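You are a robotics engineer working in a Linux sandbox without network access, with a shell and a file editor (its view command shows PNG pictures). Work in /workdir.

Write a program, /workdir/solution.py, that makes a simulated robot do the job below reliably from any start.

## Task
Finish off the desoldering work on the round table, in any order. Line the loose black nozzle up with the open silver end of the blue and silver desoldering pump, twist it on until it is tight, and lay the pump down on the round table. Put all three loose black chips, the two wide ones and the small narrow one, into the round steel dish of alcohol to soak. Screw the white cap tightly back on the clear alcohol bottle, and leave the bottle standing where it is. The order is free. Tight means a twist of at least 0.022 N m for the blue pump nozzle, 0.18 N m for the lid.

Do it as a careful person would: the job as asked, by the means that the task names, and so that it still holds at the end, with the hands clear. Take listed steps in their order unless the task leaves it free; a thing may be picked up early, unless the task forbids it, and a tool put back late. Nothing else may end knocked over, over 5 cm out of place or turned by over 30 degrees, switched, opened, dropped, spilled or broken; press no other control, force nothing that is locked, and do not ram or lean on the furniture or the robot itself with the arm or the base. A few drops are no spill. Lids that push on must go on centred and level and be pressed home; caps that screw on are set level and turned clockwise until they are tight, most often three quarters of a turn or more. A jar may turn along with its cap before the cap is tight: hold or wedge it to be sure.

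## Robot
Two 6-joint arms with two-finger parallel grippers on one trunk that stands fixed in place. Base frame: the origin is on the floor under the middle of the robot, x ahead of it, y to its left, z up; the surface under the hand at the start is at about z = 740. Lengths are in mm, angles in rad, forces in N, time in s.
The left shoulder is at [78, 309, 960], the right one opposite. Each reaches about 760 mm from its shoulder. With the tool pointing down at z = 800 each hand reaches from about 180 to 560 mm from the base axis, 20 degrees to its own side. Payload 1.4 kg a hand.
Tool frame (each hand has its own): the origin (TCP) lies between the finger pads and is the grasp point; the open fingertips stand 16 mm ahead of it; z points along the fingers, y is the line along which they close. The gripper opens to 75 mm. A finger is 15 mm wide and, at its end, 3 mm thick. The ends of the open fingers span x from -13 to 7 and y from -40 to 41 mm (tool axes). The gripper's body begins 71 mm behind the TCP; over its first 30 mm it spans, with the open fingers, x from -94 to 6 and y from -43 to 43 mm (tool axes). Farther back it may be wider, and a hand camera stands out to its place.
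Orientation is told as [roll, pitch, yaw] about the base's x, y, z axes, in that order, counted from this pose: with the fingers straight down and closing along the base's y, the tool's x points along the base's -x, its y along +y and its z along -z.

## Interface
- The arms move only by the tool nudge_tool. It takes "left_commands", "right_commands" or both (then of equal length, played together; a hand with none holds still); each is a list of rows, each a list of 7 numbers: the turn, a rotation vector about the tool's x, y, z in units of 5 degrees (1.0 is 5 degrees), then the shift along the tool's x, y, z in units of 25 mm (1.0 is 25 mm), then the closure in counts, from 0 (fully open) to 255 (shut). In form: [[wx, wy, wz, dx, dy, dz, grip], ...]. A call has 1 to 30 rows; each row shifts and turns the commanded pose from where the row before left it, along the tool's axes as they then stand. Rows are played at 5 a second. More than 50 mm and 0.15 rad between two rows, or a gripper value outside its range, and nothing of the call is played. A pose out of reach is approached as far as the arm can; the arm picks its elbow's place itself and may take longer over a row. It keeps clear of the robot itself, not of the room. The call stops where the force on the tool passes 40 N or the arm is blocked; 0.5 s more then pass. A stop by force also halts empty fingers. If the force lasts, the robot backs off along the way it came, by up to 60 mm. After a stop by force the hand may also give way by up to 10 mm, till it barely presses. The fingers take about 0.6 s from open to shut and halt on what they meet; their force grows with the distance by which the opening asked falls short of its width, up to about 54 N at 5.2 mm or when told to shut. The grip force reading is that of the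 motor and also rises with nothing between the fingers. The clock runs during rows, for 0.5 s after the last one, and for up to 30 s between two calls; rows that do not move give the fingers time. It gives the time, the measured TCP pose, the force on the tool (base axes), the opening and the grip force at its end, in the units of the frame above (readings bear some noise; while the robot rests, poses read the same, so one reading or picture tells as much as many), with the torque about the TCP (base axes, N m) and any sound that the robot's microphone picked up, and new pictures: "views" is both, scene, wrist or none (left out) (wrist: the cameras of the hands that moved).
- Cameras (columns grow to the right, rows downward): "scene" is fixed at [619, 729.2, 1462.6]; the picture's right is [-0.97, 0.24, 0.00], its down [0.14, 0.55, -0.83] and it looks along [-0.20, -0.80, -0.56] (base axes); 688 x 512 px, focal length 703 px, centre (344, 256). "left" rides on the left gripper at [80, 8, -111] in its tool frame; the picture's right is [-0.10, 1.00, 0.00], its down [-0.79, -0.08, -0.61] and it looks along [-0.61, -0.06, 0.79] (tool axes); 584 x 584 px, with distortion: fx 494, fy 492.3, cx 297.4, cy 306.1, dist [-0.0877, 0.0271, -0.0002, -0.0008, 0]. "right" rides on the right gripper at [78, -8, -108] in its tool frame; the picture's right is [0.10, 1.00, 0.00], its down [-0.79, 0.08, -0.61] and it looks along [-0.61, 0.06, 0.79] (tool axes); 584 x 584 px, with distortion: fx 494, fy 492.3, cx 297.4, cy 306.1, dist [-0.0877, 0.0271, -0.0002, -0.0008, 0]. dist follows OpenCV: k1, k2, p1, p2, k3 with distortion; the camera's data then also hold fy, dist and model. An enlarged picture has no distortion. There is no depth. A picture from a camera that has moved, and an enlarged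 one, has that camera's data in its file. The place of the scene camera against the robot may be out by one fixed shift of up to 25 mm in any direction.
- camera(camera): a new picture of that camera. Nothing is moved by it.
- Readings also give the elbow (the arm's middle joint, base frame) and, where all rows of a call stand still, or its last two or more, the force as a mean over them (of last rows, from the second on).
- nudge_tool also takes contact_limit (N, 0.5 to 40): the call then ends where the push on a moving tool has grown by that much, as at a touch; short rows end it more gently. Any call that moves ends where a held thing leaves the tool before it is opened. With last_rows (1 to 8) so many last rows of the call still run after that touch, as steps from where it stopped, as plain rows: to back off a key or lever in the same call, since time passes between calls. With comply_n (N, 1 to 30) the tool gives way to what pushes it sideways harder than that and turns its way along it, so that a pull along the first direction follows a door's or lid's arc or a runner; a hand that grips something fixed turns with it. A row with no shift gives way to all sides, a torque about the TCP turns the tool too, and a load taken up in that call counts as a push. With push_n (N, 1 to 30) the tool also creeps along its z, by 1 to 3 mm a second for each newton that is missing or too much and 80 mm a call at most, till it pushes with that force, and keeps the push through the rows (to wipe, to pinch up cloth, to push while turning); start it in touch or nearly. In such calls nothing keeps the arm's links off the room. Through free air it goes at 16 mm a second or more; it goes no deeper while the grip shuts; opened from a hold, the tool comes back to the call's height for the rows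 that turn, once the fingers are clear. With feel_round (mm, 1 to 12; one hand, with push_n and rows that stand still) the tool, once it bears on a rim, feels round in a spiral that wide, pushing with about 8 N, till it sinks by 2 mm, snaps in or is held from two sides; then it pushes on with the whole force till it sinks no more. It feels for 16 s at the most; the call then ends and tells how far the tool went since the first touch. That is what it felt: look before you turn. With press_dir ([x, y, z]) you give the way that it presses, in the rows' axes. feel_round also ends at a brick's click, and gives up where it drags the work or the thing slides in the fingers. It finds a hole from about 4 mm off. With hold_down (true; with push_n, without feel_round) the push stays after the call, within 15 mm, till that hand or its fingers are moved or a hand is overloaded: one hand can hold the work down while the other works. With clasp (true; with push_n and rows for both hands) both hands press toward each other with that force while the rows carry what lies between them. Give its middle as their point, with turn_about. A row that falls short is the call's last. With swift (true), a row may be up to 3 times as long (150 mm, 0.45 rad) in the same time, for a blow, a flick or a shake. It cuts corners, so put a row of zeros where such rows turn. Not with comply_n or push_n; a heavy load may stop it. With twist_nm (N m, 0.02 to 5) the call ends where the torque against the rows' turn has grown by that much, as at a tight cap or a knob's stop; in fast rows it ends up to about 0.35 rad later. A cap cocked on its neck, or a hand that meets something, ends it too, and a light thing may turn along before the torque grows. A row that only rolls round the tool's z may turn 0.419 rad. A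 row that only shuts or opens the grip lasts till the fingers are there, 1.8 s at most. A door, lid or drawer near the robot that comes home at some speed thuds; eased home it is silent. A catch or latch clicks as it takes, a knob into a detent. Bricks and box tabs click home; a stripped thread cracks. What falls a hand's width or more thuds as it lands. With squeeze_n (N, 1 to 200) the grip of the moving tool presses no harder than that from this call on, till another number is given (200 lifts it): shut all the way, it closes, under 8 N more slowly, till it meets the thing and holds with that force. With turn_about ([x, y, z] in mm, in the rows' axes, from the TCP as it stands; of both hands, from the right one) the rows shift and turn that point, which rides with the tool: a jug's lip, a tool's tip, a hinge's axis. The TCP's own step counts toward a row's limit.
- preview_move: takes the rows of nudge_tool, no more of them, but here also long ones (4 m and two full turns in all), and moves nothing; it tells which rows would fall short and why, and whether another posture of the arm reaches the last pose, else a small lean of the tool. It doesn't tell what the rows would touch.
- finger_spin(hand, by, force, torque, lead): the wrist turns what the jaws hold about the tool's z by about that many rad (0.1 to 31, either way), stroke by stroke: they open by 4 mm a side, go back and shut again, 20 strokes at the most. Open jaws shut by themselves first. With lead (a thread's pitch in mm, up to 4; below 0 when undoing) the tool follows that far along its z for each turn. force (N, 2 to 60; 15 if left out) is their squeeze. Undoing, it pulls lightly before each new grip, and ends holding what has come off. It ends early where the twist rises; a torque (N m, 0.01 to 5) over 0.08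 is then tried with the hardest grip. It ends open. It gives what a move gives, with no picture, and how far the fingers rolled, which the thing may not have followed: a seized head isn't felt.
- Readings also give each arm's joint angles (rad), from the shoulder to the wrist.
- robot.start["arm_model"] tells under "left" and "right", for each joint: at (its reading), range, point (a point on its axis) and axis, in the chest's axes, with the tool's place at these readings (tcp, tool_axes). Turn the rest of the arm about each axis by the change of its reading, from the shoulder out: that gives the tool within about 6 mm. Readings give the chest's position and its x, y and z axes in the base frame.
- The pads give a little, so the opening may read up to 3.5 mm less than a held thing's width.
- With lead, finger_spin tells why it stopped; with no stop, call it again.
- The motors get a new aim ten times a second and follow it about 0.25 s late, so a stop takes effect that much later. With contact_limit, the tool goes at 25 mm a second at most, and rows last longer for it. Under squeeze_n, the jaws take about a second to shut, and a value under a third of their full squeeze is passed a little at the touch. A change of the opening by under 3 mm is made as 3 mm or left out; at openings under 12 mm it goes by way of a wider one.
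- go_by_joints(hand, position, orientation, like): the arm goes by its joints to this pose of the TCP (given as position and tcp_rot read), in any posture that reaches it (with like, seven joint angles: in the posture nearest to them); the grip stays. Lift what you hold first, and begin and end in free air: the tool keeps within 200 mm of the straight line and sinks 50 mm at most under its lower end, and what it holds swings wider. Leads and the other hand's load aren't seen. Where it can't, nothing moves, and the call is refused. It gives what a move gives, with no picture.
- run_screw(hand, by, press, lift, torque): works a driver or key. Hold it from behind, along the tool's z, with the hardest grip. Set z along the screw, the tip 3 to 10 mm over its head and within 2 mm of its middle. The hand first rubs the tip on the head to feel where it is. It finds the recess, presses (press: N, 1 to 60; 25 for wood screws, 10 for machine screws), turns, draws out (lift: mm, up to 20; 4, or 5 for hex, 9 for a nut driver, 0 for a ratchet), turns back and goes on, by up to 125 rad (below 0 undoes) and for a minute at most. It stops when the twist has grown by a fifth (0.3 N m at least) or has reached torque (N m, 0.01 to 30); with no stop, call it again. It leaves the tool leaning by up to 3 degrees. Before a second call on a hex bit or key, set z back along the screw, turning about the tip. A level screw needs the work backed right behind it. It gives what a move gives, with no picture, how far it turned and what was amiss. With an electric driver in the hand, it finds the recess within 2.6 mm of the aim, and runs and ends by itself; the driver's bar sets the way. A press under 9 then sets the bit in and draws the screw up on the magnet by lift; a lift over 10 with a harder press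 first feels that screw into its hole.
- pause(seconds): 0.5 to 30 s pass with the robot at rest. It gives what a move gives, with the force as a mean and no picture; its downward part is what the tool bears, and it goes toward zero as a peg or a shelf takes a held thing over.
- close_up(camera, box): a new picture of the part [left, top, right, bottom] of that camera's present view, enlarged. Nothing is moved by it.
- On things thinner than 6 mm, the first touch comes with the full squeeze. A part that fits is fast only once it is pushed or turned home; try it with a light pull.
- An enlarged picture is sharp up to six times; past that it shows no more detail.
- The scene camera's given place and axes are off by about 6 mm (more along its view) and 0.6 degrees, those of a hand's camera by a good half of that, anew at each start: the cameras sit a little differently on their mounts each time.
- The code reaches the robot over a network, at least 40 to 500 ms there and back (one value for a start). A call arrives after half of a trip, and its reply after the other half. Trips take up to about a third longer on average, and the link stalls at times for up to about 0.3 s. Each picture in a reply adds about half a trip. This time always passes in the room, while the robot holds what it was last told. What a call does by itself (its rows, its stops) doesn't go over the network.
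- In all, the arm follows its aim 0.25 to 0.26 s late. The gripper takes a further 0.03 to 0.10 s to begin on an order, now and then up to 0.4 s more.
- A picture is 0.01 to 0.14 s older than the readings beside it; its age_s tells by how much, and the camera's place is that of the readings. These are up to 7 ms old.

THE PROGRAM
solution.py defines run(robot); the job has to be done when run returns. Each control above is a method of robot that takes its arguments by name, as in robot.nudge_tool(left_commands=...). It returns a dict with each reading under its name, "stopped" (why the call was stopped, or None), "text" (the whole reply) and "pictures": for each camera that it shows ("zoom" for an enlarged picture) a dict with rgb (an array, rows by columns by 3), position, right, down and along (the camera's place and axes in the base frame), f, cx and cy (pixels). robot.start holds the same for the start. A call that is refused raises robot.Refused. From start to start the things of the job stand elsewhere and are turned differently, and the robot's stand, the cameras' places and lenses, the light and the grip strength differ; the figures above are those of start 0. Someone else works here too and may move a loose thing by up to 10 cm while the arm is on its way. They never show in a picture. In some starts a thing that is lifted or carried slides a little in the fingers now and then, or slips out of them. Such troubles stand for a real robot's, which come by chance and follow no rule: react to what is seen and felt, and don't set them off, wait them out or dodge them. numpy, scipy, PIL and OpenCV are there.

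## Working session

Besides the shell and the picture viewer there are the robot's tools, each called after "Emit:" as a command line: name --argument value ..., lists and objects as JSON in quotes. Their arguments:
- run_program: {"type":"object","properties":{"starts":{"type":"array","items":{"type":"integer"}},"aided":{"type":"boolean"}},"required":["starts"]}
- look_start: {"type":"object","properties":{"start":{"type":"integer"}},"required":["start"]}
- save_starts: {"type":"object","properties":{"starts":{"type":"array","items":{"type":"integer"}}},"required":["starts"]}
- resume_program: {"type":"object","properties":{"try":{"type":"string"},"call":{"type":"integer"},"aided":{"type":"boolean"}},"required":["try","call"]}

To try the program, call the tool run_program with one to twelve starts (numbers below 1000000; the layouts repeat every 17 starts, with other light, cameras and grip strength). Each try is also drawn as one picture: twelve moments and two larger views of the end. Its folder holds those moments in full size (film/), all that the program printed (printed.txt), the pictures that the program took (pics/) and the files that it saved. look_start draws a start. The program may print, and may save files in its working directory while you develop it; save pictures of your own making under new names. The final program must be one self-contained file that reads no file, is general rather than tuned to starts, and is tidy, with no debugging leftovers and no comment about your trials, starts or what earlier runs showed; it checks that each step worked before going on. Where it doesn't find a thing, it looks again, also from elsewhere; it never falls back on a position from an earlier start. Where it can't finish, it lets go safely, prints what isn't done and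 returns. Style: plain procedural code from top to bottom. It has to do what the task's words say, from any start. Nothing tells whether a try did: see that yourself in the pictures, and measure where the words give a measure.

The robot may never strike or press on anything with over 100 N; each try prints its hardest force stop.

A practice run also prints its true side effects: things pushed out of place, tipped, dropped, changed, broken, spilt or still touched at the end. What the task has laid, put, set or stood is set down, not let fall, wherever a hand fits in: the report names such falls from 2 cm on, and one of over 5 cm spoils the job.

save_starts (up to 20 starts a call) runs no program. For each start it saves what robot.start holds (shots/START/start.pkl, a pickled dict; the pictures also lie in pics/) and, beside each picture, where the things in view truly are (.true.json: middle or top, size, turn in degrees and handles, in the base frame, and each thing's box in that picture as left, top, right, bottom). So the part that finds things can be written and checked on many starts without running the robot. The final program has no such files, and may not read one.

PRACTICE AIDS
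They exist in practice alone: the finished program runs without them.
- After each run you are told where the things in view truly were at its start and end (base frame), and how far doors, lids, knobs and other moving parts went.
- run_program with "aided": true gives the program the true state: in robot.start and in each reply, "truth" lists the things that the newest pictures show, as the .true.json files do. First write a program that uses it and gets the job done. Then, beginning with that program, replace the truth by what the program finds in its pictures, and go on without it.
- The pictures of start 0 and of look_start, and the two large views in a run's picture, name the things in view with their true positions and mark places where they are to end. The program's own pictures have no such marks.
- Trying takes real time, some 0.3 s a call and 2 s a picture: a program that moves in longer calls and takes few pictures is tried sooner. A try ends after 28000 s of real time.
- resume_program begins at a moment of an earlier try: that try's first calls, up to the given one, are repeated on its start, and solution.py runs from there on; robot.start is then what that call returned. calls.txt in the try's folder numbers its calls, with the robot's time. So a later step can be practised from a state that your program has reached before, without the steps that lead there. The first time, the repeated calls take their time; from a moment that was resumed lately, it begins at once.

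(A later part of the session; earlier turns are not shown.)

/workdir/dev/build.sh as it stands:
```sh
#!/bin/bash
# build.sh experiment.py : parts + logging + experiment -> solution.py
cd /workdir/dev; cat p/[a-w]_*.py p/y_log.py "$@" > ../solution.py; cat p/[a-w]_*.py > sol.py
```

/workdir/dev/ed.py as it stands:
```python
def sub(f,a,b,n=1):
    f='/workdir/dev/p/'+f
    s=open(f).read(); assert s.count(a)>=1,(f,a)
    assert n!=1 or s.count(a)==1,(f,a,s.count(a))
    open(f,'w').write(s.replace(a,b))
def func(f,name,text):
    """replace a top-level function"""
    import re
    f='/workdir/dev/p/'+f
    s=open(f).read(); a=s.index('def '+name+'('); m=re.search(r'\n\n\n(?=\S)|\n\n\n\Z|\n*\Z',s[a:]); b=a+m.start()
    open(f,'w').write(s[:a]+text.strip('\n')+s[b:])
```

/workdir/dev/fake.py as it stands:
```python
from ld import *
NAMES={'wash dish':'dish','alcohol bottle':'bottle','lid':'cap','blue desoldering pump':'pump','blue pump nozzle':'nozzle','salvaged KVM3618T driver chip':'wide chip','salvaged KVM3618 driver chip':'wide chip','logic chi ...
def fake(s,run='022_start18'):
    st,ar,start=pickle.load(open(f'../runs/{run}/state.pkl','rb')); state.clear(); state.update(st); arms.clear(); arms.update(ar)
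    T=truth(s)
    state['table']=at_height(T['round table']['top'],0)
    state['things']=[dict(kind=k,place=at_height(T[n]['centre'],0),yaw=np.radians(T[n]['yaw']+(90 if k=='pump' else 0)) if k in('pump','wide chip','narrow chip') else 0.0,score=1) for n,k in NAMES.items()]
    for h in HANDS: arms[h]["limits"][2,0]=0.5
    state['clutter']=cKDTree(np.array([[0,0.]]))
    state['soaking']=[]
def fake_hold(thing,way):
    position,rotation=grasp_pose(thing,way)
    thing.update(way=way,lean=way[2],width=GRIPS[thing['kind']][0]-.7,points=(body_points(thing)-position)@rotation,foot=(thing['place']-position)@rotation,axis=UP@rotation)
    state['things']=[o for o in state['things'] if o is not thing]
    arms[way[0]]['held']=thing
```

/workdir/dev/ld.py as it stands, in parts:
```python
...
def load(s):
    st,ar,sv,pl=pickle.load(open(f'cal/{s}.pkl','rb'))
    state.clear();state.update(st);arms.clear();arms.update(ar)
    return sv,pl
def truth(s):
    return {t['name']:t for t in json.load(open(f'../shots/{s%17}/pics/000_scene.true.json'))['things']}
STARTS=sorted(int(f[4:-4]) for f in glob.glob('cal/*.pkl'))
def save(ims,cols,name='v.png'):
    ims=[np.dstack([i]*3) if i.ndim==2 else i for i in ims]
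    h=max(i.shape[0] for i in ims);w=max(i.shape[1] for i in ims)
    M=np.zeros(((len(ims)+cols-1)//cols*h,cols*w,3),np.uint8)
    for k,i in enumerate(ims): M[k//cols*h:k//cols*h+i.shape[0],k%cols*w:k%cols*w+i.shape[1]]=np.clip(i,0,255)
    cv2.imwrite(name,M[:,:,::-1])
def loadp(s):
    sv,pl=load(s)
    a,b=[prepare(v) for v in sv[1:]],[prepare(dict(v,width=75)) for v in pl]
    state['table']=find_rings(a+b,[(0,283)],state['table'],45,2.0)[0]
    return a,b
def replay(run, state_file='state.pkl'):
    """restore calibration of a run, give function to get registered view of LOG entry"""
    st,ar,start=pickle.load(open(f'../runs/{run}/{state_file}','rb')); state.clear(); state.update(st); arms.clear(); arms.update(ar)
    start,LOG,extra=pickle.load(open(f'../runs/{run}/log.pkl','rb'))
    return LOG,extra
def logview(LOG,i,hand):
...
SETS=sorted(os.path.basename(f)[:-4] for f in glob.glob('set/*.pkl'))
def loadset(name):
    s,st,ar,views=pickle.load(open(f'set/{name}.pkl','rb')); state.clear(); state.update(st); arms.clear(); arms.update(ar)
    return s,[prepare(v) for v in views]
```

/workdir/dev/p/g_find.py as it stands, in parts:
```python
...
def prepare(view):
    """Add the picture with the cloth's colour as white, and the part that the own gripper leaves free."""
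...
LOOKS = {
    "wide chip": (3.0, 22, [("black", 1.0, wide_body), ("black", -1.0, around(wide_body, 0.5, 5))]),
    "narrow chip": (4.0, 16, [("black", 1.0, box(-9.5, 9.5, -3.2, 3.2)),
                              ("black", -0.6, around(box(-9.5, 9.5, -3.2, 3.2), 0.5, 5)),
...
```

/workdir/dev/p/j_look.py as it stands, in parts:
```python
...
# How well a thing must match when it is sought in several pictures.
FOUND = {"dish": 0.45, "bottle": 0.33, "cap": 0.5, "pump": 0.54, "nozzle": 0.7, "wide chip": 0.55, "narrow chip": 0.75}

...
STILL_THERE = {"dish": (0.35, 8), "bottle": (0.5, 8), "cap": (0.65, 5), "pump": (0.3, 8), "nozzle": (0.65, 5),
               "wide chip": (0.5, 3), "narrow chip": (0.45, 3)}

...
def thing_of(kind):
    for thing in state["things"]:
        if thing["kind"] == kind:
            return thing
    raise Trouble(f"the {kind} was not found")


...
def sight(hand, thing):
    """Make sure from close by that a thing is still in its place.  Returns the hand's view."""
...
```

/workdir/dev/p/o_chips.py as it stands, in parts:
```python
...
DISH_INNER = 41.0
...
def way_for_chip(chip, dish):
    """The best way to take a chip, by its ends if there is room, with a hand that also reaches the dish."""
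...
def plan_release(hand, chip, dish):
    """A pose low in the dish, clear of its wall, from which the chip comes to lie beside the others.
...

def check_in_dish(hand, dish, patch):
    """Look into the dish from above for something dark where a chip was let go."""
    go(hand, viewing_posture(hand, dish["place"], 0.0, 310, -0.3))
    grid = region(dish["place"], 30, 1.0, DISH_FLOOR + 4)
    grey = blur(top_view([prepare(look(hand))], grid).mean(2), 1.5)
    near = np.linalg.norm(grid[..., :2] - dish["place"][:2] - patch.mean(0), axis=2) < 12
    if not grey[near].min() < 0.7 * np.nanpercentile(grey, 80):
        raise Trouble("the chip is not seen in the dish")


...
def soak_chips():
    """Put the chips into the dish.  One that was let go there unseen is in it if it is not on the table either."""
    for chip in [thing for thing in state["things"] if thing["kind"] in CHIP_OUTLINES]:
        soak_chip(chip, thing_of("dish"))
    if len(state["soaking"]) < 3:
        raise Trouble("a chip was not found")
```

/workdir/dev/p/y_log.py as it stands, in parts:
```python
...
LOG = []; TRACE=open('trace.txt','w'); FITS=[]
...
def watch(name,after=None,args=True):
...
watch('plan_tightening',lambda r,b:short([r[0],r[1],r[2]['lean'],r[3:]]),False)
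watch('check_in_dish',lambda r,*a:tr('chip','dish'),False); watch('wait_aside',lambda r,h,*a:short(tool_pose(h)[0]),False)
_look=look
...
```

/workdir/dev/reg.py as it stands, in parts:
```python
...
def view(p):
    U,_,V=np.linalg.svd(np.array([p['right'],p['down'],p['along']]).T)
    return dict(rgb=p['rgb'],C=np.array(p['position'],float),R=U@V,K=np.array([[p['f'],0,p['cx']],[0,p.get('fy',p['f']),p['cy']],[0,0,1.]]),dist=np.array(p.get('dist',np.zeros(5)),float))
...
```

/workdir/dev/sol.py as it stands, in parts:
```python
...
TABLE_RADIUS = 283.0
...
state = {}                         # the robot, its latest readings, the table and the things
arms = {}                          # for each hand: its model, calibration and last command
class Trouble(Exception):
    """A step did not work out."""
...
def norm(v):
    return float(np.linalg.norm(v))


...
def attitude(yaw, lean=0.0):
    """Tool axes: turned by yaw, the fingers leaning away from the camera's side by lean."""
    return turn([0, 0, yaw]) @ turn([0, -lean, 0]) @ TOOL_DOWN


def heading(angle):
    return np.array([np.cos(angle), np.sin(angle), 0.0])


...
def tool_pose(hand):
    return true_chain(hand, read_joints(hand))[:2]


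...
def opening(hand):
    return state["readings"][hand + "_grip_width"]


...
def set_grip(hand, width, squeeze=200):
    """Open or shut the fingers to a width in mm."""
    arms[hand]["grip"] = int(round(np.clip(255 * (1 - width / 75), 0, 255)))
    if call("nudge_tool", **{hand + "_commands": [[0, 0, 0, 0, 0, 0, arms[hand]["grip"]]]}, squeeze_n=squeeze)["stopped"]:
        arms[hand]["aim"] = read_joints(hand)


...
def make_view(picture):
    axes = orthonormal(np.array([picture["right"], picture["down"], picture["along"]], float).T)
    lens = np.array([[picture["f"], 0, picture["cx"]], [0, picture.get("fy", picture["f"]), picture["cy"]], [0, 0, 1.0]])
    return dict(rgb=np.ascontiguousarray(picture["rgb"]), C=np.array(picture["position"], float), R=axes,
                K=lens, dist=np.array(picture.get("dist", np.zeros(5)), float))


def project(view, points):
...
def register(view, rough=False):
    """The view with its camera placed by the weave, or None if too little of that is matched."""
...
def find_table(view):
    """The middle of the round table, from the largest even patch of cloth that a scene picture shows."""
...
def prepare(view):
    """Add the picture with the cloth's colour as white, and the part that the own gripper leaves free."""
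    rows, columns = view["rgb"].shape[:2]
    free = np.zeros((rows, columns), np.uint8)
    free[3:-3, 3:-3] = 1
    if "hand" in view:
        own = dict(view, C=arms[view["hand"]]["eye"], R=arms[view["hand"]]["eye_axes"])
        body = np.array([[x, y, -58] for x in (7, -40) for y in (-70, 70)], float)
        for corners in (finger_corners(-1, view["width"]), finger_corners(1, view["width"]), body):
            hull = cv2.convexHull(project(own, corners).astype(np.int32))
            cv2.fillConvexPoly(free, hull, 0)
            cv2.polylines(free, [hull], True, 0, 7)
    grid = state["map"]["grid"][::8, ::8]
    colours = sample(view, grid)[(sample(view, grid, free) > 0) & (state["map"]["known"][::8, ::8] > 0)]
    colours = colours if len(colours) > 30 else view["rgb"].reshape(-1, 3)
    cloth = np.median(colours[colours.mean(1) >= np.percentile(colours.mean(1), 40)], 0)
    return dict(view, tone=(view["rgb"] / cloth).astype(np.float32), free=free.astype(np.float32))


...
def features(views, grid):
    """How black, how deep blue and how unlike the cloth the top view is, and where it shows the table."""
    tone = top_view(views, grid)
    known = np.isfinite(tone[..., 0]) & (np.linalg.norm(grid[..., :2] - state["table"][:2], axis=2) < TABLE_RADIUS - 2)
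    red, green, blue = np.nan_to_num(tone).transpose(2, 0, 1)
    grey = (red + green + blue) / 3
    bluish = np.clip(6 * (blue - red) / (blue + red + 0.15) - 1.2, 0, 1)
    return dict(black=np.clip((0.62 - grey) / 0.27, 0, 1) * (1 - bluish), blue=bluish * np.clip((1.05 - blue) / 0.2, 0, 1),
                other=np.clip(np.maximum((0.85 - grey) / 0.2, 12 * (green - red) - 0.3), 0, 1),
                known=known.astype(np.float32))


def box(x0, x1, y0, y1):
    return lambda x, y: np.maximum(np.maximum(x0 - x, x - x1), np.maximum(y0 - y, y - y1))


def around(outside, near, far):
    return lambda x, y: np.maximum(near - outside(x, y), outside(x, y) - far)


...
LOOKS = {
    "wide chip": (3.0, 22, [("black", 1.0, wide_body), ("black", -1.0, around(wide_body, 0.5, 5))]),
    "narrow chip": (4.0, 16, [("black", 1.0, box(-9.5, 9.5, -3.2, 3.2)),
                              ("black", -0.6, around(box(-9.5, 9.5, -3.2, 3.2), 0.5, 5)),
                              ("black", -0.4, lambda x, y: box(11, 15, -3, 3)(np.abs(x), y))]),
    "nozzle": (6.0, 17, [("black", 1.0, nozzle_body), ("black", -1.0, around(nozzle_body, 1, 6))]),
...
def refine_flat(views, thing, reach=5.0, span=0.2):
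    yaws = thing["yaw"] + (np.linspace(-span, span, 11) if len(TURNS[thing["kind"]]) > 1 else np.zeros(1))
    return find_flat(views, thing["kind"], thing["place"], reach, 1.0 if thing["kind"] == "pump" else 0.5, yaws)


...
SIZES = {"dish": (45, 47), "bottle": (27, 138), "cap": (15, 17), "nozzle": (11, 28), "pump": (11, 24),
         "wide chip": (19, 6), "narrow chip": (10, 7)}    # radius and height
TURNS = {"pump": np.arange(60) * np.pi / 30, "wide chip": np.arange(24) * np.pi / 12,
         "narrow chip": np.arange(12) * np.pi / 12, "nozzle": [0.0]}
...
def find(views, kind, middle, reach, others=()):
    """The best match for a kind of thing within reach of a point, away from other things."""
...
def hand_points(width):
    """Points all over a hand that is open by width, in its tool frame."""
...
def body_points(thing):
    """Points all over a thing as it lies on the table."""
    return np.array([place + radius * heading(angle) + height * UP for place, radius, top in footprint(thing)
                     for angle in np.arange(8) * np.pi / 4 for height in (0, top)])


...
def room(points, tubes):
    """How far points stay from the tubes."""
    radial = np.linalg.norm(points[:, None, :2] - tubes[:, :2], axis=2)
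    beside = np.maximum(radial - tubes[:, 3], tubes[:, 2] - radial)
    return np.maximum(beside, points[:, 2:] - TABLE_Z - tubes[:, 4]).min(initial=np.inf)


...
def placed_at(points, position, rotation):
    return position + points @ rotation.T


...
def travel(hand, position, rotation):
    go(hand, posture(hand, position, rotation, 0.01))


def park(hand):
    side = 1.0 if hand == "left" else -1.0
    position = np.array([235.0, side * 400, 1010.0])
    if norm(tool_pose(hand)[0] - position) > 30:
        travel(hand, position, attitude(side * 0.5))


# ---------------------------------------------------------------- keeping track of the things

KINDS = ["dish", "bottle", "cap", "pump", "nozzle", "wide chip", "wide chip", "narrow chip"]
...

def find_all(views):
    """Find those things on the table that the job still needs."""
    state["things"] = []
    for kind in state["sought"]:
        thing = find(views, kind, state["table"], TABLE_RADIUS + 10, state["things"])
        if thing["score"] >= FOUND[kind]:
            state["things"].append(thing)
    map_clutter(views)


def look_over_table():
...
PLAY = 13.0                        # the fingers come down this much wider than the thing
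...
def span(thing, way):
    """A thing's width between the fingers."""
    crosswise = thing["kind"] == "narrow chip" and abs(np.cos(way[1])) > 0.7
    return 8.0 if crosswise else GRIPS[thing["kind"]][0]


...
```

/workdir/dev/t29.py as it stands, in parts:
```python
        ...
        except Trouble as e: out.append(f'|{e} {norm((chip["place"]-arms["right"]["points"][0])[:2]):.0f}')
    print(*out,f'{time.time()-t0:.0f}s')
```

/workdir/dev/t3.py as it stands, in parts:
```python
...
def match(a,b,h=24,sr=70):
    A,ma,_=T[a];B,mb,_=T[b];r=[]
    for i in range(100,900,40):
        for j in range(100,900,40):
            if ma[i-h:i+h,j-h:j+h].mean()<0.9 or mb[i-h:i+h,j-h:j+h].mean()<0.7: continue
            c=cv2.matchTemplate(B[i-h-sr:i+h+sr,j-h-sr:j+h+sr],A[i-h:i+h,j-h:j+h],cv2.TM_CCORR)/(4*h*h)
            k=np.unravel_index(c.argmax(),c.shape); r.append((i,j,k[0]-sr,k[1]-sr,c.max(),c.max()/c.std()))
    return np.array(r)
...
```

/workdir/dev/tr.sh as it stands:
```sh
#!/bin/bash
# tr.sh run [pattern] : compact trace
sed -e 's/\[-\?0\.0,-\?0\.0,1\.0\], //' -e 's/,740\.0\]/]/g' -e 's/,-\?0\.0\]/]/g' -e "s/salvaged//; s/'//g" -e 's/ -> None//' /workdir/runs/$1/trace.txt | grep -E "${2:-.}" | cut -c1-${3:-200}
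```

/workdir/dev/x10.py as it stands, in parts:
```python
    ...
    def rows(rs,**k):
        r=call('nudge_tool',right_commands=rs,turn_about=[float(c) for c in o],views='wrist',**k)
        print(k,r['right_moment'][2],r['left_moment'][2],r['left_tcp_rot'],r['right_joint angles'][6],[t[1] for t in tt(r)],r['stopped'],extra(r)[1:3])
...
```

Emit:
save_starts --starts '[120,121,122,123,124,125,126,127,128,129,130,131,132,133,134,135,136,137,138,139]'

```text
shots/120: start.pkl, pics/000_scene.true.json, pics/000_right.true.json, pics/000_left.true.json
shots/121: start.pkl, pics/000_scene.true.json, pics/000_right.true.json, pics/000_left.true.json
shots/122: start.pkl, pics/000_scene.true.json, pics/000_right.true.json, pics/000_left.true.json
shots/123: start.pkl, pics/000_scene.true.json, pics/000_right.true.json, pics/000_left.true.json
shots/124: start.pkl, pics/000_scene.true.json, pics/000_right.true.json, pics/000_left.true.json
shots/125: start.pkl, pics/000_scene.true.json, pics/000_right.true.json, pics/000_left.true.json
shots/126: start.pkl, pics/000_scene.true.json, pics/000_right.true.json, pics/000_left.true.json
shots/127: start.pkl, pics/000_scene.true.json, pics/000_right.true.json, pics/000_left.true.json
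shots/128: start.pkl, pics/000_scene.true.json, pics/000_right.true.json, pics/000_left.true.json
shots/129: start.pkl, pics/000_scene.true.json, pics/000_right.true.json, pics/000_left.true.json
shots/130: start.pkl, pics/000_scene.true.json, pics/000_right.true.json, pics/000_left.true.json
shots/131: start.pkl, pics/000_scene.true.json, pics/000_right.true.json, pics/000_left.true.json
shots/132: start.pkl, pics/000_scene.true.json, pics/000_right.true.json, pics/000_left.true.json
shots/133: start.pkl, pics/000_scene.true.json, pics/000_right.true.json, pics/000_left.true.json
shots/134: start.pkl, pics/000_scene.true.json, pics/000_right.true.json, pics/000_left.true.json
shots/135: start.pkl, pics/000_scene.true.json, pics/000_right.true.json, pics/000_left.true.json
shots/136: start.pkl, pics/000_scene.true.json, pics/000_right.true.json, pics/000_left.true.json
shots/137: start.pkl, pics/000_scene.true.json, pics/000_right.true.json, pics/000_left.true.json
shots/138: start.pkl, pics/000_scene.true.json, pics/000_right.true.json, pics/000_left.true.json
shots/139: start.pkl, pics/000_scene.true.json, pics/000_right.true.json, pics/000_left.true.json
```

```bash
cd /workdir/dev; cat > t55.py <<'E'
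from ld import *
ims=[];rows=[]
for s in list(range(17))+list(range(100,140)):
    st=pickle.load(open(f'../shots/{s}/start.pkl','rb')); v=make_view(st['pictures']['scene']); T=np.array(truth(s)['round table']['top'])
    d=v['C']-T; az=np.degrees(np.arctan2(d[1],d[0]))
    rim=project(v,T+283*np.array([heading(a) for a in np.arange(36)*np.pi/18])); h,w=v['rgb'].shape[:2]
    inside=np.mean((rim[:,0]>0)&(rim[:,0]<w)&(rim[:,1]>0)&(rim[:,1]<h))
    rows.append((az,s,norm(d[:2]),d[2],inside,v['K'][0,0],v['rgb'],st['left_position'],st['right_position'],norm(find_table(v)-T)))
rows.sort(key=lambda r:r[0])
print(' '.join(f"{r[1]}:{r[0]:.0f}/{r[2]:.0f}/{r[3]:.0f}/{r[4]:.2f}/e{r[9]:.0f}" for r in rows))
print(min(r[5] for r in rows),max(r[5] for r in rows),set(r[6].shape for r in rows))
L=np.array([r[7] for r in rows]);R=np.array([r[8] for r in rows]); print(L.min(0),L.max(0),R.min(0),R.max(0))
save([cv2.resize(r[6],None,fx=.45,fy=.45,interpolation=cv2.INTER_AREA) for r in rows[:6]+rows[-6:]],4)
E
python3 t55.py
```

```text
113:-97/712/693/0.89/e19 11:-93/720/666/0.81/e16 2:-80/680/605/0.81/e26 130:-74/601/768/0.78/e14 118:-74/1304/1036/1.00/e17 108:-72/988/828/1.00/e34 100:-67/627/655/0.89/e14 16:-61/629/657/0.78/e23 102:-61/476/822/0.78/e11 109:-57/443/882/0.86/e27 14:-56/646/614/0.81/e13 5:-55/646/623/0.86/e21 115:-51/485/835/0.86/e21 132:-49/575/727/0.89/e18 137:-46/653/615/0.92/e17 13:-44/576/720/0.94/e14 121:-43/647/598/0.89/e19 122:-39/913/839/1.00/e32 119:-23/612/639/1.00/e11 131:-16/595/674/1.00/e30 134:-0/603/680/1.00/e50 101:3/615/667/1.00/e26 8:6/571/740/1.00/e20 114:7/435/877/1.00/e23 3:9/581/721/1.00/e15 106:17/407/904/1.00/e16 4:19/406/906/1.00/e12 125:25/570/759/1.00/e35 128:47/473/858/0.83/e27 103:50/688/684/1.00/e18 104:52/463/878/0.94/e13 105:53/636/755/1.00/e12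 116:56/524/838/0.83/e6 112:56/731/664/1.00/e23 9:59/463/880/0.83/e29 138:60/603/810/0.81/e9 124:60/598/819/0.81/e6 7:65/504/921/0.83/e18 123:72/665/789/0.81/e28 6:77/475/903/0.83/e18 0:83/769/723/0.83/e13 129:84/691/826/0.83/e22 139:84/743/632/0.83/e6 10:85/803/691/0.83/e6 117:85/759/766/0.83/e9 1:94/666/863/0.83/e8 111:98/622/900/0.83/e29 12:98/665/869/1.00/e29 133:101/758/677/0.97/e3 126:102/698/861/0.86/e19 15:104/704/879/0.92/e36 136:106/647/902/1.00/e22 120:107/638/919/0.89/e19 107:110/625/914/1.00/e27 110:112/693/915/1.00/e26 135:114/687/923/1.00/e9 127:117/694/920/1.00/e21
494.4 703.4 {(512, 688, 3)}
[237.8 102.9 980.9] [ 339.   492.3 1027.8] [ 240.8 -234.3  983.8] [ 352.   -48.9 1033.9]
```

View /workdir/dev/v.png

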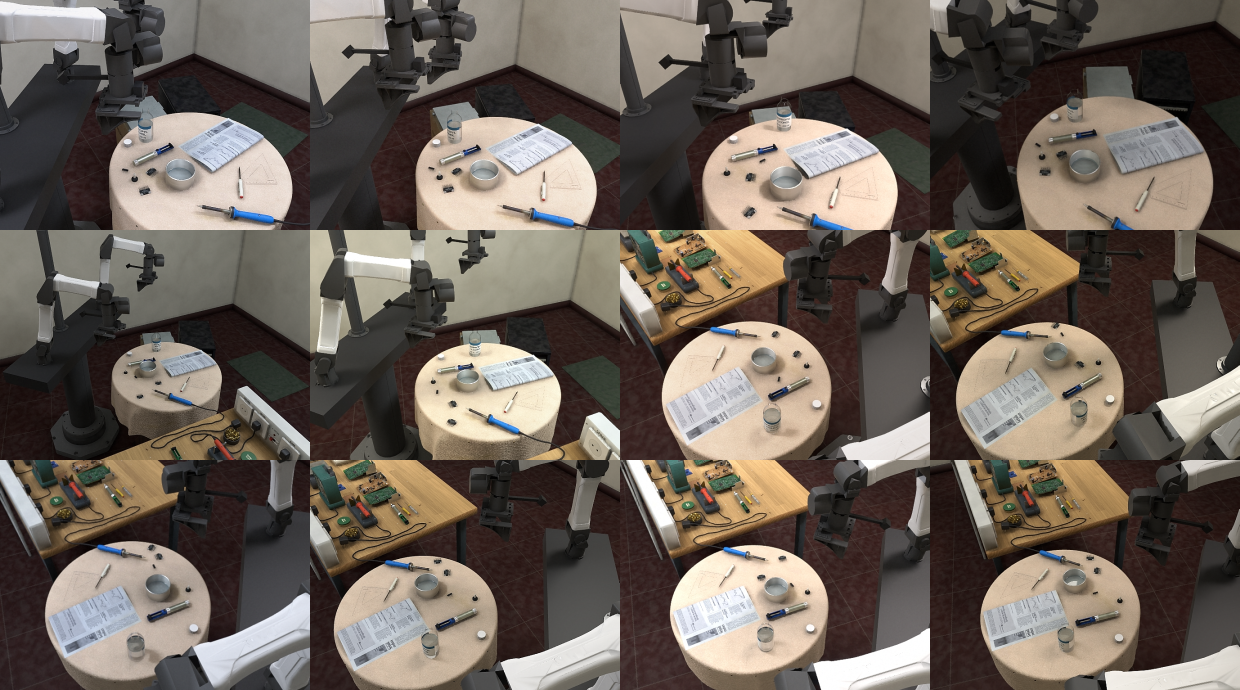

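```bash
cd /workdir/dev; python3 - <<'E'
from ed import *
func('i_space.py','park','''
def park(hand):
    """Swing an arm out to its side, where it hides none of the table from the scene camera."""
    side = 1.0 if hand == "left" else -1.0
    position = np.array([135.0, side * 490, 1010.0])
    if norm(tool_pose(hand)[0] - position) > 30:
        travel(hand, position, attitude(side * 1.2))
''')
sub('g_find.py','for x in (7, -40) for y','for x in (7, -94) for y')
sub('g_find.py','''    return dict(black=np.clip((0.62 - grey) / 0.27, 0, 1) * (1 - bluish), blue''','''    reddish = np.clip(8 * (red - green) / (red + green + 0.1) - 0.3, 0, 1)
    return dict(black=np.clip((0.62 - grey) / 0.27, 0, 1) * (1 - bluish) * (1 - reddish), blue''')
sub('j_look.py','''            state["things"].append(thing)
''','''            state["things"].append(thing)
            if kind in ("dish", "bottle"):
                views = [without(view, thing) for view in views]
''')
sub('j_look.py','''def find_all(views):''','''def without(view, thing):
    """A view in which the part that a thing covers does not count."""
    hull = cv2.convexHull(project(view, body_points(thing)).clip(-5000, 5000).astype(np.int32))
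    return dict(view, free=cv2.fillConvexPoly(view["free"].copy(), hull, 0))


def find_all(views):''')
E
./build.sh; cat > t53.py <<'E'
from ld import *
import sol
def wide_all(x,y): return box(-15.5,15.5,-17.5,11)(x,y)
nb=box(-9.5, 9.5, -3.2, 3.2)
V={'wide chip':[(3.0, 22, [("black", 1.0, wide_body), ("black", -1.0, around(wide_body, 0.5, 5))]),
 (3.0, 32, [("black", 1.0, wide_body), ("black", -0.7, around(wide_body, 0.5, 5)),("other",-0.5,around(wide_all,4,10))]),
 (3.0, 32, [("black", 1.0, wide_body), ("black", -0.6, around(wide_body, 0.5, 5)),("black",-0.6,around(wide_all,2,10)),("blue",-1,around(wide_all,0,10))])],
 'narrow chip':[LOOKS['narrow chip']],'nozzle':[LOOKS['nozzle']]}
for name in SETS[int(sys.argv[1])::2]:
    s,views=loadset(name); real=list(state['things']); o=[]
    for t in real[:2]: views=[without(v,t) for v in views]
    for kind in V:
      for look in V[kind]:
        LOOKS[kind]=look
        d=find(views,kind,state['table'],TABLE_RADIUS+10,real)
        r=[refine_flat(views,t) for t in real if t['kind']==kind]
        o.append(f"{kind[:1]} {min(t['score'] for t in r):.2f}/{d['score']:.2f} {(d['place']-state['table'])[:2].round().astype(int)} |")
    print(name,*o,flush=True)
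E
(python3 t53.py 0 > o0.txt &  python3 t53.py 1 > o1.txt; wait); cat o0.txt o1.txt
```

```text
021_start17 w 0.74/0.50 [  67 -194] | w 0.77/0.36 [  68 -193] | w 0.83/0.51 [  67 -194] | n 0.92/0.55 [ 195 -201] | n 0.93/0.40 [  64 -190] |
021_start30 w 0.87/0.50 [  70 -195] | w 0.89/0.41 [  70 -194] | w 0.90/0.50 [  71 -195] | n 0.84/0.54 [ 199 -196] | n 0.95/0.38 [  66 -189] |
022_start25 w 0.73/0.46 [  76 -194] | w 0.73/0.34 [  74 -194] | w 0.77/0.49 [  73 -192] | n 0.93/0.71 [  25 -185] | n 0.95/0.40 [  24 -185] |
022_start31 w 0.81/0.59 [-97 240] | w 0.84/0.66 [-91 241] | w 0.86/0.67 [-91 241] | n 0.94/0.70 [-94 235] | n 0.96/0.62 [-95 237] |
024_start20 w 0.82/0.49 [  70 -195] | w 0.85/0.42 [  70 -195] | w 0.86/0.50 [  68 -194] | n 0.91/0.58 [ 120 -194] | n 0.93/0.41 [  67 -190] |
024_start25 w 0.73/0.44 [  74 -194] | w 0.75/0.34 [  74 -194] | w 0.78/0.48 [  73 -192] | n 0.93/0.70 [  26 -185] | n 0.94/0.38 [  24 -185] |
024_start30 w 0.87/0.50 [  70 -195] | w 0.89/0.41 [  70 -194] | w 0.90/0.51 [  71 -193] | n 0.84/0.50 [  63 -188] | n 0.95/0.39 [  66 -189] |
025_start33 w 0.74/0.47 [  78 -190] | w 0.79/0.36 [  75 -192] | w 0.81/0.51 [  80 -190] | n 0.91/0.58 [246 131] | n 0.90/0.44 [  74 -184] |
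025_start35 w 0.59/0.48 [  77 -190] | w 0.58/0.33 [  77 -190] | w 0.65/0.47 [  75 -190] | n 0.96/0.57 [  71 -188] | n 0.95/0.46 [  70 -188] |
025_start41 w 0.81/0.45 [  76 -184] | w 0.74/0.34 [  80 -189] | w 0.86/0.48 [  76 -189] | n 0.94/0.63 [  23 -180] | n 0.92/0.41 [  21 -181] |
021_start25 w 0.73/0.47 [  79 -195] | w 0.74/0.33 [  76 -195] | w 0.78/0.48 [  76 -195] | n 0.93/0.71 [  28 -185] | n 0.95/0.38 [  24 -185] |
022_start18 w 0.70/0.47 [  76 -191] | w 0.73/0.36 [  76 -191] | w 0.73/0.48 [  77 -191] | n 0.94/0.60 [  75 -268] | n 0.94/0.41 [  69 -192] |
022_start30 w 0.87/0.51 [  70 -195] | w 0.89/0.41 [  70 -195] | w 0.90/0.51 [  70 -195] | n 0.83/0.49 [ 235 -152] | n 0.96/0.38 [  67 -189] |
024_start19 w 0.80/0.47 [  29 -182] | w 0.78/0.41 [  29 -182] | w 0.87/0.48 [  75 -190] | n 0.95/0.62 [ 109 -185] | n 0.93/0.46 [  21 -183] |
024_start21 w 0.77/0.51 [  67 -192] | w 0.69/0.41 [  68 -192] | w 0.83/0.55 [  69 -192] | n 0.90/0.57 [ 56 273] | n 0.96/0.46 [  63 -189] |
024_start27 w 0.85/0.47 [  70 -189] | w 0.87/0.36 [  70 -189] | w 0.88/0.49 [  71 -189] | n 0.91/0.55 [  70 -190] | n 0.95/0.46 [  71 -188] |
025_start28 w 0.82/0.49 [  76 -190] | w 0.78/0.39 [  76 -191] | w 0.88/0.50 [  77 -191] | n 0.94/0.63 [ 203 -191] | n 0.95/0.45 [ 202 -190] |
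025_start34 w 0.65/0.47 [  70 -197] | w 0.71/0.35 [  69 -197] | w 0.77/0.52 [  70 -197] | n 0.91/0.58 [  17 -279] | n 0.92/0.38 [  17 -279] |
025_start38 w 0.80/0.53 [  70 -192] | w 0.71/0.41 [  70 -192] | w 0.84/0.54 [  70 -192] | n 0.91/0.60 [  62 -190] | n 0.96/0.48 [  64 -189] |
```

```bash
cd /workdir/dev; python3 - <<'E'
from ed import *
sub('g_find.py','''    "wide chip": (3.0, 22, [("black", 1.0, wide_body), ("black", -1.0, around(wide_body, 0.5, 5))]),
''','''    "wide chip": (3.0, 32, [("black", 1.0, wide_body), ("black", -0.7, around(wide_body, 0.5, 5)),
                            ("other", -0.45, around(box(-15.5, 15.5, -17.5, 11), 4, 10))]),
''')
sub('j_look.py','"wide chip": 0.55','"wide chip": 0.5')
E
./build.sh; cat > t56.py <<'E'
from ld import *
import re
for d in sorted(glob.glob('../runs/02[45]_*')):
    run=os.path.basename(d); LOG,F=replay(run); o=[]
    for l in open(d+'/trace.txt'):
        m=re.match(r'\[(\d+) .*refine_flat -> \((\w+ chip|pump), \[([-\d.]+),([-\d.]+),740.0\], ([-\d.]+), ([-\d.]+)',l)
        if m:
            i=int(m[1])-1; v=logview(LOG,i,LOG[i][1]['camera']); v=prepare(register(v) or v)
            t=dict(kind=m[2],place=np.array([float(m[3]),float(m[4]),740]),yaw=float(m[5]))
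            r=refine_flat([v],t,12); o.append(f"{m[2][0]}{float(m[6]):.2f}>{r['score']:.2f} d{norm(r['place']-t['place']):.1f}")
    print(run,*o)
E
python3 t56.py; ./tr.sh 025_start35 "chip" 170 | sed -n 1,24p
```

```text
024_start19 w0.74>0.78 d0.0 w0.80>0.78 d0.0 n0.92>0.92 d0.1 n0.95>0.95 d0.1 p0.41>0.41 d0.1 p0.41>0.41 d0.1 p0.42>0.42 d0.1 p0.42>0.42 d10.2
024_start20 w0.75>0.71 d0.0 w0.76>0.79 d0.0 n0.87>0.87 d0.1 p0.45>0.45 d0.0
024_start21 w0.67>0.58 d0.2 w0.75>0.79 d0.1 n0.94>0.94 d0.1 p0.44>0.44 d1.2 p0.45>0.45 d0.6
024_start25 w0.81>0.84 d0.0 w0.71>0.73 d0.1 n0.89>0.89 d0.0 p0.42>0.42 d0.0
024_start27 w0.86>0.84 d0.1 w0.72>0.76 d0.0 n0.88>0.89 d0.0 p0.43>0.43 d0.1
024_start30 w0.73>0.74 d0.2 w0.73>0.78 d0.2 n0.64>0.65 d0.1 p0.44>0.44 d0.1
025_start28 p0.42>0.42 d1.2 w0.71>0.67 d0.0 w0.68>0.73 d0.1 n0.89>0.89 d0.0
025_start33 p0.40>0.40 d0.1 w0.71>0.66 d0.1 w0.72>0.76 d0.1
025_start34 p0.41>0.41 d0.0 w0.85>0.86 d0.1 w0.78>0.80 d0.0 n0.88>0.89 d0.1
025_start35 p0.40>0.40 d0.2 w0.59>0.36 d0.2 w0.54>0.57 d0.1 w0.74>0.77 d0.0 n0.91>0.92 d0.1
025_start38 p0.44>0.44 d0.2 w0.66>0.57 d0.3 w0.76>0.79 d0.0 n0.95>0.95 d0.1
025_start41 p0.39>0.39 d0.3 w0.69>0.57 d0.4 w0.69>0.73 d0.0 n0.88>0.88 d0.1
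[27 53.1] find -> (wide chip, [443.3,-68.8], 2.4, 0.86) 
[27 53.1] find -> (wide chip, [556.3,-252.3], 0.44, 0.59) 
[27 53.1] find -> (narrow chip, [526.1,-209.4], 2.09, 0.96) 
[230 451.9] best_way (wide chip, [443.3,-68.8], 2.4, 0.86) ... -> [right, -1.57, 0.7] 
[234 458.7] refine_flat -> (wide chip, [443.2,-68.8], 2.4, 0.59) d=[-0.1,0.01] dyaw=0.00
[241 469.8] pick_up (wide chip, [443.3,-68.8], 2.4, 0.86) [right, -1.57, 0.7] w=30.0 foot=[7.1,0.0,16.5]
[251 489.7] touch right wide chip from [0.4,-0.9,16.8] miss [-0.5,1.6,-0.6] foot [528.6,-63.0,761.2] F [2.9, 0.7, 0.4]
[252 491.1] touch right wide chip from [-0.5,1.6,4.4] miss [0.89,-0.63,-0.08] foot [530.0,-65.2,756.7] F [-0.1, 0.4, 0.7]
[256 499.6] check_in_dish [(ver chip, [522.0, -74.0, 746.0], 9.0, 0), (ash dish, [523.0, -94.0, 763.0], 147.0, 0), (ver chip, [546.0, -265.0, 742.0], 69.0, 0), (gic chip,
[256 499.6] best_way (wide chip, [556.3,-252.3], 0.44, 0.59) ... -> [right, -1.57, 0.25] 
[259 506.2] refine_flat -> (wide chip, [556.9,-251.6], 0.44, 0.54) d=[0.65,0.64] dyaw=0.00
[266 515.8] pick_up RAISED Trouble(the fingers missed the wide chip)
[294 573.4] find -> (wide chip, [556.1,-256.1], 1.23, 0.68) 
[294 573.4] find -> (narrow chip, [525.6,-208.6], 2.13, 0.96) 
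[294 573.4] best_way (wide chip, [556.1,-256.1], 1.23, 0.68) ... -> [right, -1.57, 0.25] 
[297 585.4] refine_flat -> (wide chip, [556.4,-256.0], 1.23, 0.74) d=[0.34,0.1] dyaw=0.00
[306 598.4] pick_up (wide chip, [556.1,-256.1], 1.23, 0.68) [right, -1.57, 0.25] w=30.0 foot=[3.8,0.0,17.0]
[316 614.8] touch right wide chip from [-0.1,-0.6,15.3] miss [2.7,2.1,7.2] foot [541.5,-95.5,764.9] F [-0.3, 0.1, 1.7]
[317 617.1] touch right wide chip from [2.7,2.1,12.2] miss [1.1,0.4,3.4] foot [539.8,-97.3,756.2] F [-1.5, -0.6, 0.7]
[321 624.5] check_in_dish RAISED Trouble(the chip is not seen in the dish)
[347 680.0] find -> (wide chip, [648.7,-181.6], 1.65, 0.45) 
[347 680.0] find -> (narrow chip, [525.7,-208.6], 2.13, 0.95) 
[347 680.0] best_way (narrow chip, [525.7,-208.6], 2.13, 0.95) ... -> [right, -1.57, 0.25] 
[350 692.9] refine_flat -> (narrow chip, [526.5,-208.7], 2.13, 0.91) d=[0.77,-0.09] dyaw=0.00
```

```bash
cd /workdir/dev; cat > t57.py <<'E'
from fake import *
import sol
def report(name,s,views):
    state['sought']=list(KINDS); t0=time.time(); find_all(views); T=truth(s); o=[]
    tt=[(k,np.array(T[n]['centre'][:2]),np.radians(T[n]['yaw']+(90 if k=='pump' else 0))) for n,k in NAMES.items()]
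    A=[];B=[];Y=[]
    for t in state['things']:
        k,p,y=min((e for e in tt if e[0]==t['kind']),key=lambda e:norm(e[1]-t['place'][:2])); A.append(t['place'][:2]); B.append(p); Y.append(y)
    A=np.array(A);B=np.array(B); M=np.c_[A,np.ones(len(A))]; sh=np.median(B-A,0)
    for t,a,b,y in zip(state['things'],A,B,Y):
        per=np.pi if t['kind']=='narrow chip' else 2*np.pi
        e=np.degrees((t['yaw']-y+per/2)%per-per/2) if t['kind'] in TURNS and t['kind']!='nozzle' else 0
        o.append(f"{t['kind'][:2]} {t['score']:.2f} {norm(a+sh-b):.0f}/{e:.0f}"+('!!' if abs(e)>8 or norm(a+sh-b)>9 else ''))
    print(name,len(state['things']),' | '.join(o),f'{time.time()-t0:.0f}s',flush=True)
jobs=[('s',n) for n in SETS]+[('c',s) for s in STARTS]
if len(sys.argv)>2: jobs=[j for j in jobs if any(a in str(j[1]) for a in sys.argv[2:] if j[0]=='s') or str(j[1]) in sys.argv[2:]]
for k,n in jobs[int(sys.argv[1])::2]:
    if k=='s': s,views=loadset(n)
    else: a,b=loadp(n); s,views=n,a+b
    report(n,s,views)
E
(python3 t57.py 0 > o0.txt &  python3 t57.py 1 > o1.txt; wait); cat o0.txt o1.txt
```

```text
021_start17 8 di 0.71 1/0 | bo 0.50 4/0 | ca 0.84 3/0 | pu 0.72 2/-2 | no 0.93 3/0 | wi 0.86 0/-1 | wi 0.77 2/-1 | na 0.92 0/-0 23s
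021_start30 8 di 0.70 2/0 | bo 0.60 2/0 | ca 0.84 1/0 | pu 0.73 2/-2 | no 0.95 1/0 | wi 0.89 4/-1 | wi 0.90 4/-0 | na 0.84 1/0 31s
022_start25 8 di 0.69 1/0 | bo 0.48 2/0 | ca 0.87 2/0 | pu 0.70 1/0 | no 0.95 0/0 | wi 0.84 4/1 | wi 0.74 4/1 | na 0.92 0/-0 24s
022_start31 8 di 0.72 1/0 | bo 0.48 0/0 | ca 0.59 1/0 | pu 0.67 4/-4 | no 0.96 1/0 | wi 0.89 1/1 | wi 0.84 2/0 | na 0.94 1/1 24s
024_start20 8 di 0.71 1/0 | bo 0.51 1/0 | ca 0.83 0/0 | pu 0.71 1/-2 | no 0.93 1/0 | wi 0.87 3/-1 | wi 0.85 3/1 | na 0.91 1/-0 39s
024_start25 8 di 0.70 1/0 | bo 0.49 3/0 | ca 0.87 2/0 | pu 0.70 1/0 | no 0.94 1/0 | wi 0.81 4/1 | wi 0.75 4/1 | na 0.92 1/-0 35s
024_start30 8 di 0.70 1/0 | bo 0.60 1/0 | ca 0.84 1/0 | pu 0.73 2/-2 | no 0.95 1/0 | wi 0.89 4/-1 | wi 0.90 3/-0 | na 0.84 1/0 35s
025_start33 8 di 0.68 1/0 | bo 0.53 5/0 | ca 0.86 4/0 | pu 0.71 0/2 | no 0.90 0/0 | wi 0.86 2/1 | wi 0.79 4/3 | na 0.90 1/1 23s
025_start35 8 di 0.70 1/0 | bo 0.52 4/0 | ca 0.85 4/0 | pu 0.73 0/0 | no 0.95 0/0 | wi 0.82 3/0 | wi 0.62 4/1 | na 0.96 4/0 24s
025_start41 8 di 0.68 1/0 | bo 0.50 2/0 | ca 0.85 2/0 | pu 0.67 2/-2 | no 0.92 1/0 | wi 0.85 4/1 | wi 0.76 3/2 | na 0.94 2/1 21s
1 8 di 0.72 2/0 | bo 0.51 5/0 | ca 0.86 4/0 | pu 0.71 0/0 | no 0.91 0/0 | wi 0.80 3/3 | wi 0.67 4/1 | na 0.91 5/2 17s
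5 8 di 0.73 0/0 | bo 0.51 3/0 | ca 0.82 2/0 | pu 0.68 1/-2 | no 0.92 1/0 | wi 0.87 5/-1 | wi 0.85 1/0 | na 0.89 2/-2 21s
8 8 di 0.68 2/0 | bo 0.49 3/0 | ca 0.85 3/0 | pu 0.71 1/2 | no 0.96 1/0 | wi 0.88 5/1 | wi 0.84 5/1 | na 0.93 0/-0 20s
11 8 di 0.68 3/0 | bo 0.52 2/0 | ca 0.87 1/0 | pu 0.66 1/2 | no 0.90 0/0 | wi 0.84 3/2 | wi 0.72 4/2 | na 0.93 0/0 18s
15 8 di 0.68 1/0 | bo 0.52 2/0 | ca 0.86 2/0 | pu 0.70 1/0 | no 0.89 0/0 | wi 0.82 2/1 | wi 0.77 4/1 | na 0.91 1/-1 23s
021_start25 8 di 0.69 1/0 | bo 0.49 3/0 | ca 0.87 2/0 | pu 0.70 1/0 | no 0.95 1/0 | wi 0.80 4/1 | wi 0.75 4/1 | na 0.92 1/-0 21s
022_start18 8 di 0.71 2/0 | bo 0.49 3/0 | ca 0.85 2/0 | pu 0.70 0/2 | no 0.94 1/0 | wi 0.79 3/0 | wi 0.74 3/1 | na 0.94 3/0 23s
022_start30 8 di 0.70 2/0 | bo 0.59 1/0 | ca 0.84 1/0 | pu 0.73 2/-2 | no 0.96 1/0 | wi 0.89 4/-1 | wi 0.90 3/-0 | na 0.83 1/0 24s
024_start19 8 di 0.68 4/0 | bo 0.57 6/0 | ca 0.84 4/0 | pu 0.71 1/2 | no 0.93 3/0 | wi 0.88 8/2 | wi 0.79 2/2 | na 0.95 1/2 23s
024_start21 8 di 0.70 1/0 | bo 0.49 2/0 | ca 0.85 1/0 | pu 0.70 2/0 | no 0.96 1/0 | wi 0.84 3/-1 | wi 0.70 4/0 | na 0.90 1/0 33s
024_start27 8 di 0.69 2/0 | bo 0.53 6/0 | ca 0.82 5/0 | pu 0.73 2/0 | no 0.95 1/0 | wi 0.91 0/1 | wi 0.87 6/1 | na 0.91 0/1 29s
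025_start28 8 di 0.72 3/0 | bo 0.56 3/0 | ca 0.87 2/0 | pu 0.72 3/0 | no 0.95 1/0 | wi 0.85 4/1 | wi 0.79 3/2 | na 0.94 1/0 40s
025_start34 8 di 0.73 1/0 | bo 0.49 4/0 | ca 0.86 4/0 | pu 0.71 2/-2 | no 0.91 4/0 | wi 0.83 0/-1 | wi 0.71 2/-2 | na 0.91 0/-0 33s
025_start38 8 di 0.68 1/0 | bo 0.54 2/0 | ca 0.86 1/0 | pu 0.72 2/0 | no 0.96 1/0 | wi 0.84 2/-1 | wi 0.73 4/0 | na 0.91 1/0 24s
0 8 di 0.75 1/0 | bo 0.51 4/0 | ca 0.85 3/0 | pu 0.71 2/-2 | no 0.90 4/0 | wi 0.81 0/-1 | wi 0.82 2/-1 | na 0.89 0/-0 24s
3 8 di 0.66 1/0 | bo 0.50 0/0 | ca 0.83 0/0 | pu 0.66 2/-2 | no 0.96 1/0 | wi 0.87 3/-1 | wi 0.84 2/1 | na 0.95 1/-0 15s
7 8 di 0.71 2/0 | bo 0.48 4/0 | ca 0.87 3/0 | pu 0.73 1/0 | no 0.96 0/0 | wi 0.80 3/2 | wi 0.83 5/1 | na 0.93 2/1 19s
10 8 di 0.73 4/0 | bo 0.52 9/0!! | ca 0.86 8/0 | pu 0.70 2/2 | no 0.93 2/0 | wi 0.87 0/1 | wi 0.86 8/1 | na 0.89 0/2 23s
13 8 di 0.65 1/0 | bo 0.54 2/0 | ca 0.85 1/0 | pu 0.70 3/-4 | no 0.93 0/0 | wi 0.88 3/-1 | wi 0.85 3/-0 | na 0.90 0/-2 14s
```

```bash
cd /workdir/dev; python3 - <<'E'
from ed import *
func('o_chips.py','check_in_dish','''
def check_left_in_dish(hand, dish):
    """Over the dish again: it must still stand where the hand went into it, and the fingers must be empty."""
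    sight(hand, dish)
    set_grip(hand, 0, 10)
    if opening(hand) > 3:
        set_grip(hand, opening(hand) + PLAY)
        raise Trouble("the chip clung to the fingers")
''')
sub('o_chips.py','check_in_dish(hand, dish, patch)','check_left_in_dish(hand, dish)')
sub('o_chips.py','''    """Put the chips into the dish.  One that was let go there unseen is in it if it is not on the table either."""
''','''    """Put all the chips that lie on the table into the dish."""
''')
sub('y_log.py',"watch('check_in_dish'","watch('check_left_in_dish'")
sub('j_look.py','"wide chip": (0.5, 3)','"wide chip": (0.3, 3)')
E
./build.sh; cat > t46.py <<'E'
from fake import *
ims=[]
for s in range(17):
    fake(s); state['things']=[t for t in state['things'] if t['kind'] not in('cap','nozzle')]
    im=np.full((200,200,3),255,np.uint8); cv2.circle(im,(100,100),82,(0,0,0),1); o=[]
    for k,kind in enumerate(('wide chip','wide chip','narrow chip')):
        chip,dish=thing_of(kind),thing_of('dish')
        way=way_for_chip(chip,dish); fake_hold(chip,way); chip['width']=span(chip,way)-.7; t=time.time()
        p,R,patch=plan_release(way[0],chip,dish)
        wall = np.array([[*dish["place"][:2], DISH_INNER, *SIZES["dish"]]])
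        gap=cKDTree(np.reshape(state['soaking'],(-1,2))).query(patch)[0].min()
        state['soaking'].append(patch); arms[way[0]]['held']=None
        o.append(f"{way[0][0]} l{way[2]:.2f}>{np.arcsin(R[2,0]*-1):.2f} z{(p+R@chip['foot'])[2]-743.5:4.1f} gap{gap:4.1f} room{room(placed_at(hand_points(chip['width']+6),p,R),wall):.1f} |")
        for q in patch: cv2.circle(im,(int(100-2*q[1]),int(100-2*q[0])),2,[(255,0,0),(0,150,0),(0,0,255)][k],-1)
    cv2.putText(im,str(s),(3,15),0,.5,(0,0,0)); ims.append(im); print(s,*o)
save(ims,6)
E
python3 t46.py
```

```text
0 r l0.25>0.10 z 8.6 gap inf room4.4 | r l0.25>0.10 z12.6 gap 2.2 room4.7 | r l0.55>-0.00 z 9.1 gap 2.5 room4.6 |
1 r l0.70>-0.00 z14.3 gap inf room4.0 | r l0.25>-0.00 z11.3 gap 5.3 room4.5 | r l0.25>0.40 z 7.6 gap 1.1 room5.7 |
2 r l0.25>-0.10 z13.0 gap inf room4.3 | r l0.25>0.10 z 8.6 gap 2.5 room4.2 | r l0.00>0.55 z 5.1 gap 1.1 room4.6 |
3 l l0.25>0.10 z 8.6 gap inf room4.5 | r l0.25>0.10 z12.6 gap 0.7 room4.9 | r l0.25>-0.10 z12.4 gap 0.2 room4.1 |
4 r l0.70>-0.00 z14.3 gap inf room4.5 | r l0.25>0.10 z 8.6 gap 4.6 room4.6 | r l0.00>-0.10 z 7.4 gap 3.2 room4.9 |
5 r l0.25>0.10 z 8.6 gap inf room4.7 | r l0.25>0.55 z10.3 gap 4.3 room4.6 | r l0.25>-0.00 z12.0 gap 1.8 room3.8 |
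6 r l0.25>0.10 z 8.6 gap inf room4.3 | r l0.25>0.10 z 8.6 gap 2.1 room4.0 | r l0.25>0.55 z12.2 gap 0.4 room4.3 |
7 r l0.70>-0.00 z14.3 gap inf room4.3 | r l0.25>0.10 z 8.6 gap 4.5 room4.8 | r l0.25>0.55 z12.2 gap 1.9 room4.9 |
8 r l0.25>0.55 z 8.2 gap inf room4.0 | r l0.25>0.55 z14.3 gap 0.7 room4.3 | r l0.55>0.40 z11.6 gap 0.8 room4.1 |
9 r l0.25>0.10 z 8.6 gap inf room4.1 | r l0.25>-0.10 z14.8 gap 1.2 room3.9 | r l0.00>0.25 z12.5 gap 0.5 room5.3 |
10 r l0.40>0.55 z 4.6 gap inf room3.9 | r l0.25>0.55 z16.2 gap 0.6 room4.3 | l l0.70>0.55 z 7.9 gap 0.3 room3.8 |
11 r l0.25>0.10 z 8.6 gap inf room4.9 | r l0.25>-0.10 z13.0 gap 2.5 room4.1 | r l0.70>0.25 z13.7 gap 0.4 room4.3 |
12 r l0.25>0.10 z 8.6 gap inf room4.3 | r l0.25>0.10 z 8.6 gap 0.5 room4.5 | r l0.25>0.55 z12.2 gap 1.2 room5.1 |
13 l l0.55>0.55 z11.0 gap inf room4.0 | r l0.40>0.55 z 9.2 gap 0.5 room4.4 | r l0.70>0.40 z12.2 gap 0.5 room5.1 |
14 r l0.25>-0.10 z13.0 gap inf room4.3 | r l0.25>0.55 z10.3 gap 4.5 room4.6 | r l0.25>-0.00 z 8.0 gap 3.3 room4.0 |
15 r l0.40>0.55 z12.6 gap inf room6.1 | r l0.25>0.55 z12.2 gap 1.2 room4.0 | r l0.70>0.40 z12.2 gap 0.3 room5.0 |
16 r l0.55>0.10 z 9.3 gap inf room5.8 | r l0.25>0.10 z 8.6 gap 3.6 room4.2 | r l0.70>0.25 z12.7 gap 0.7 room4.4 |
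```

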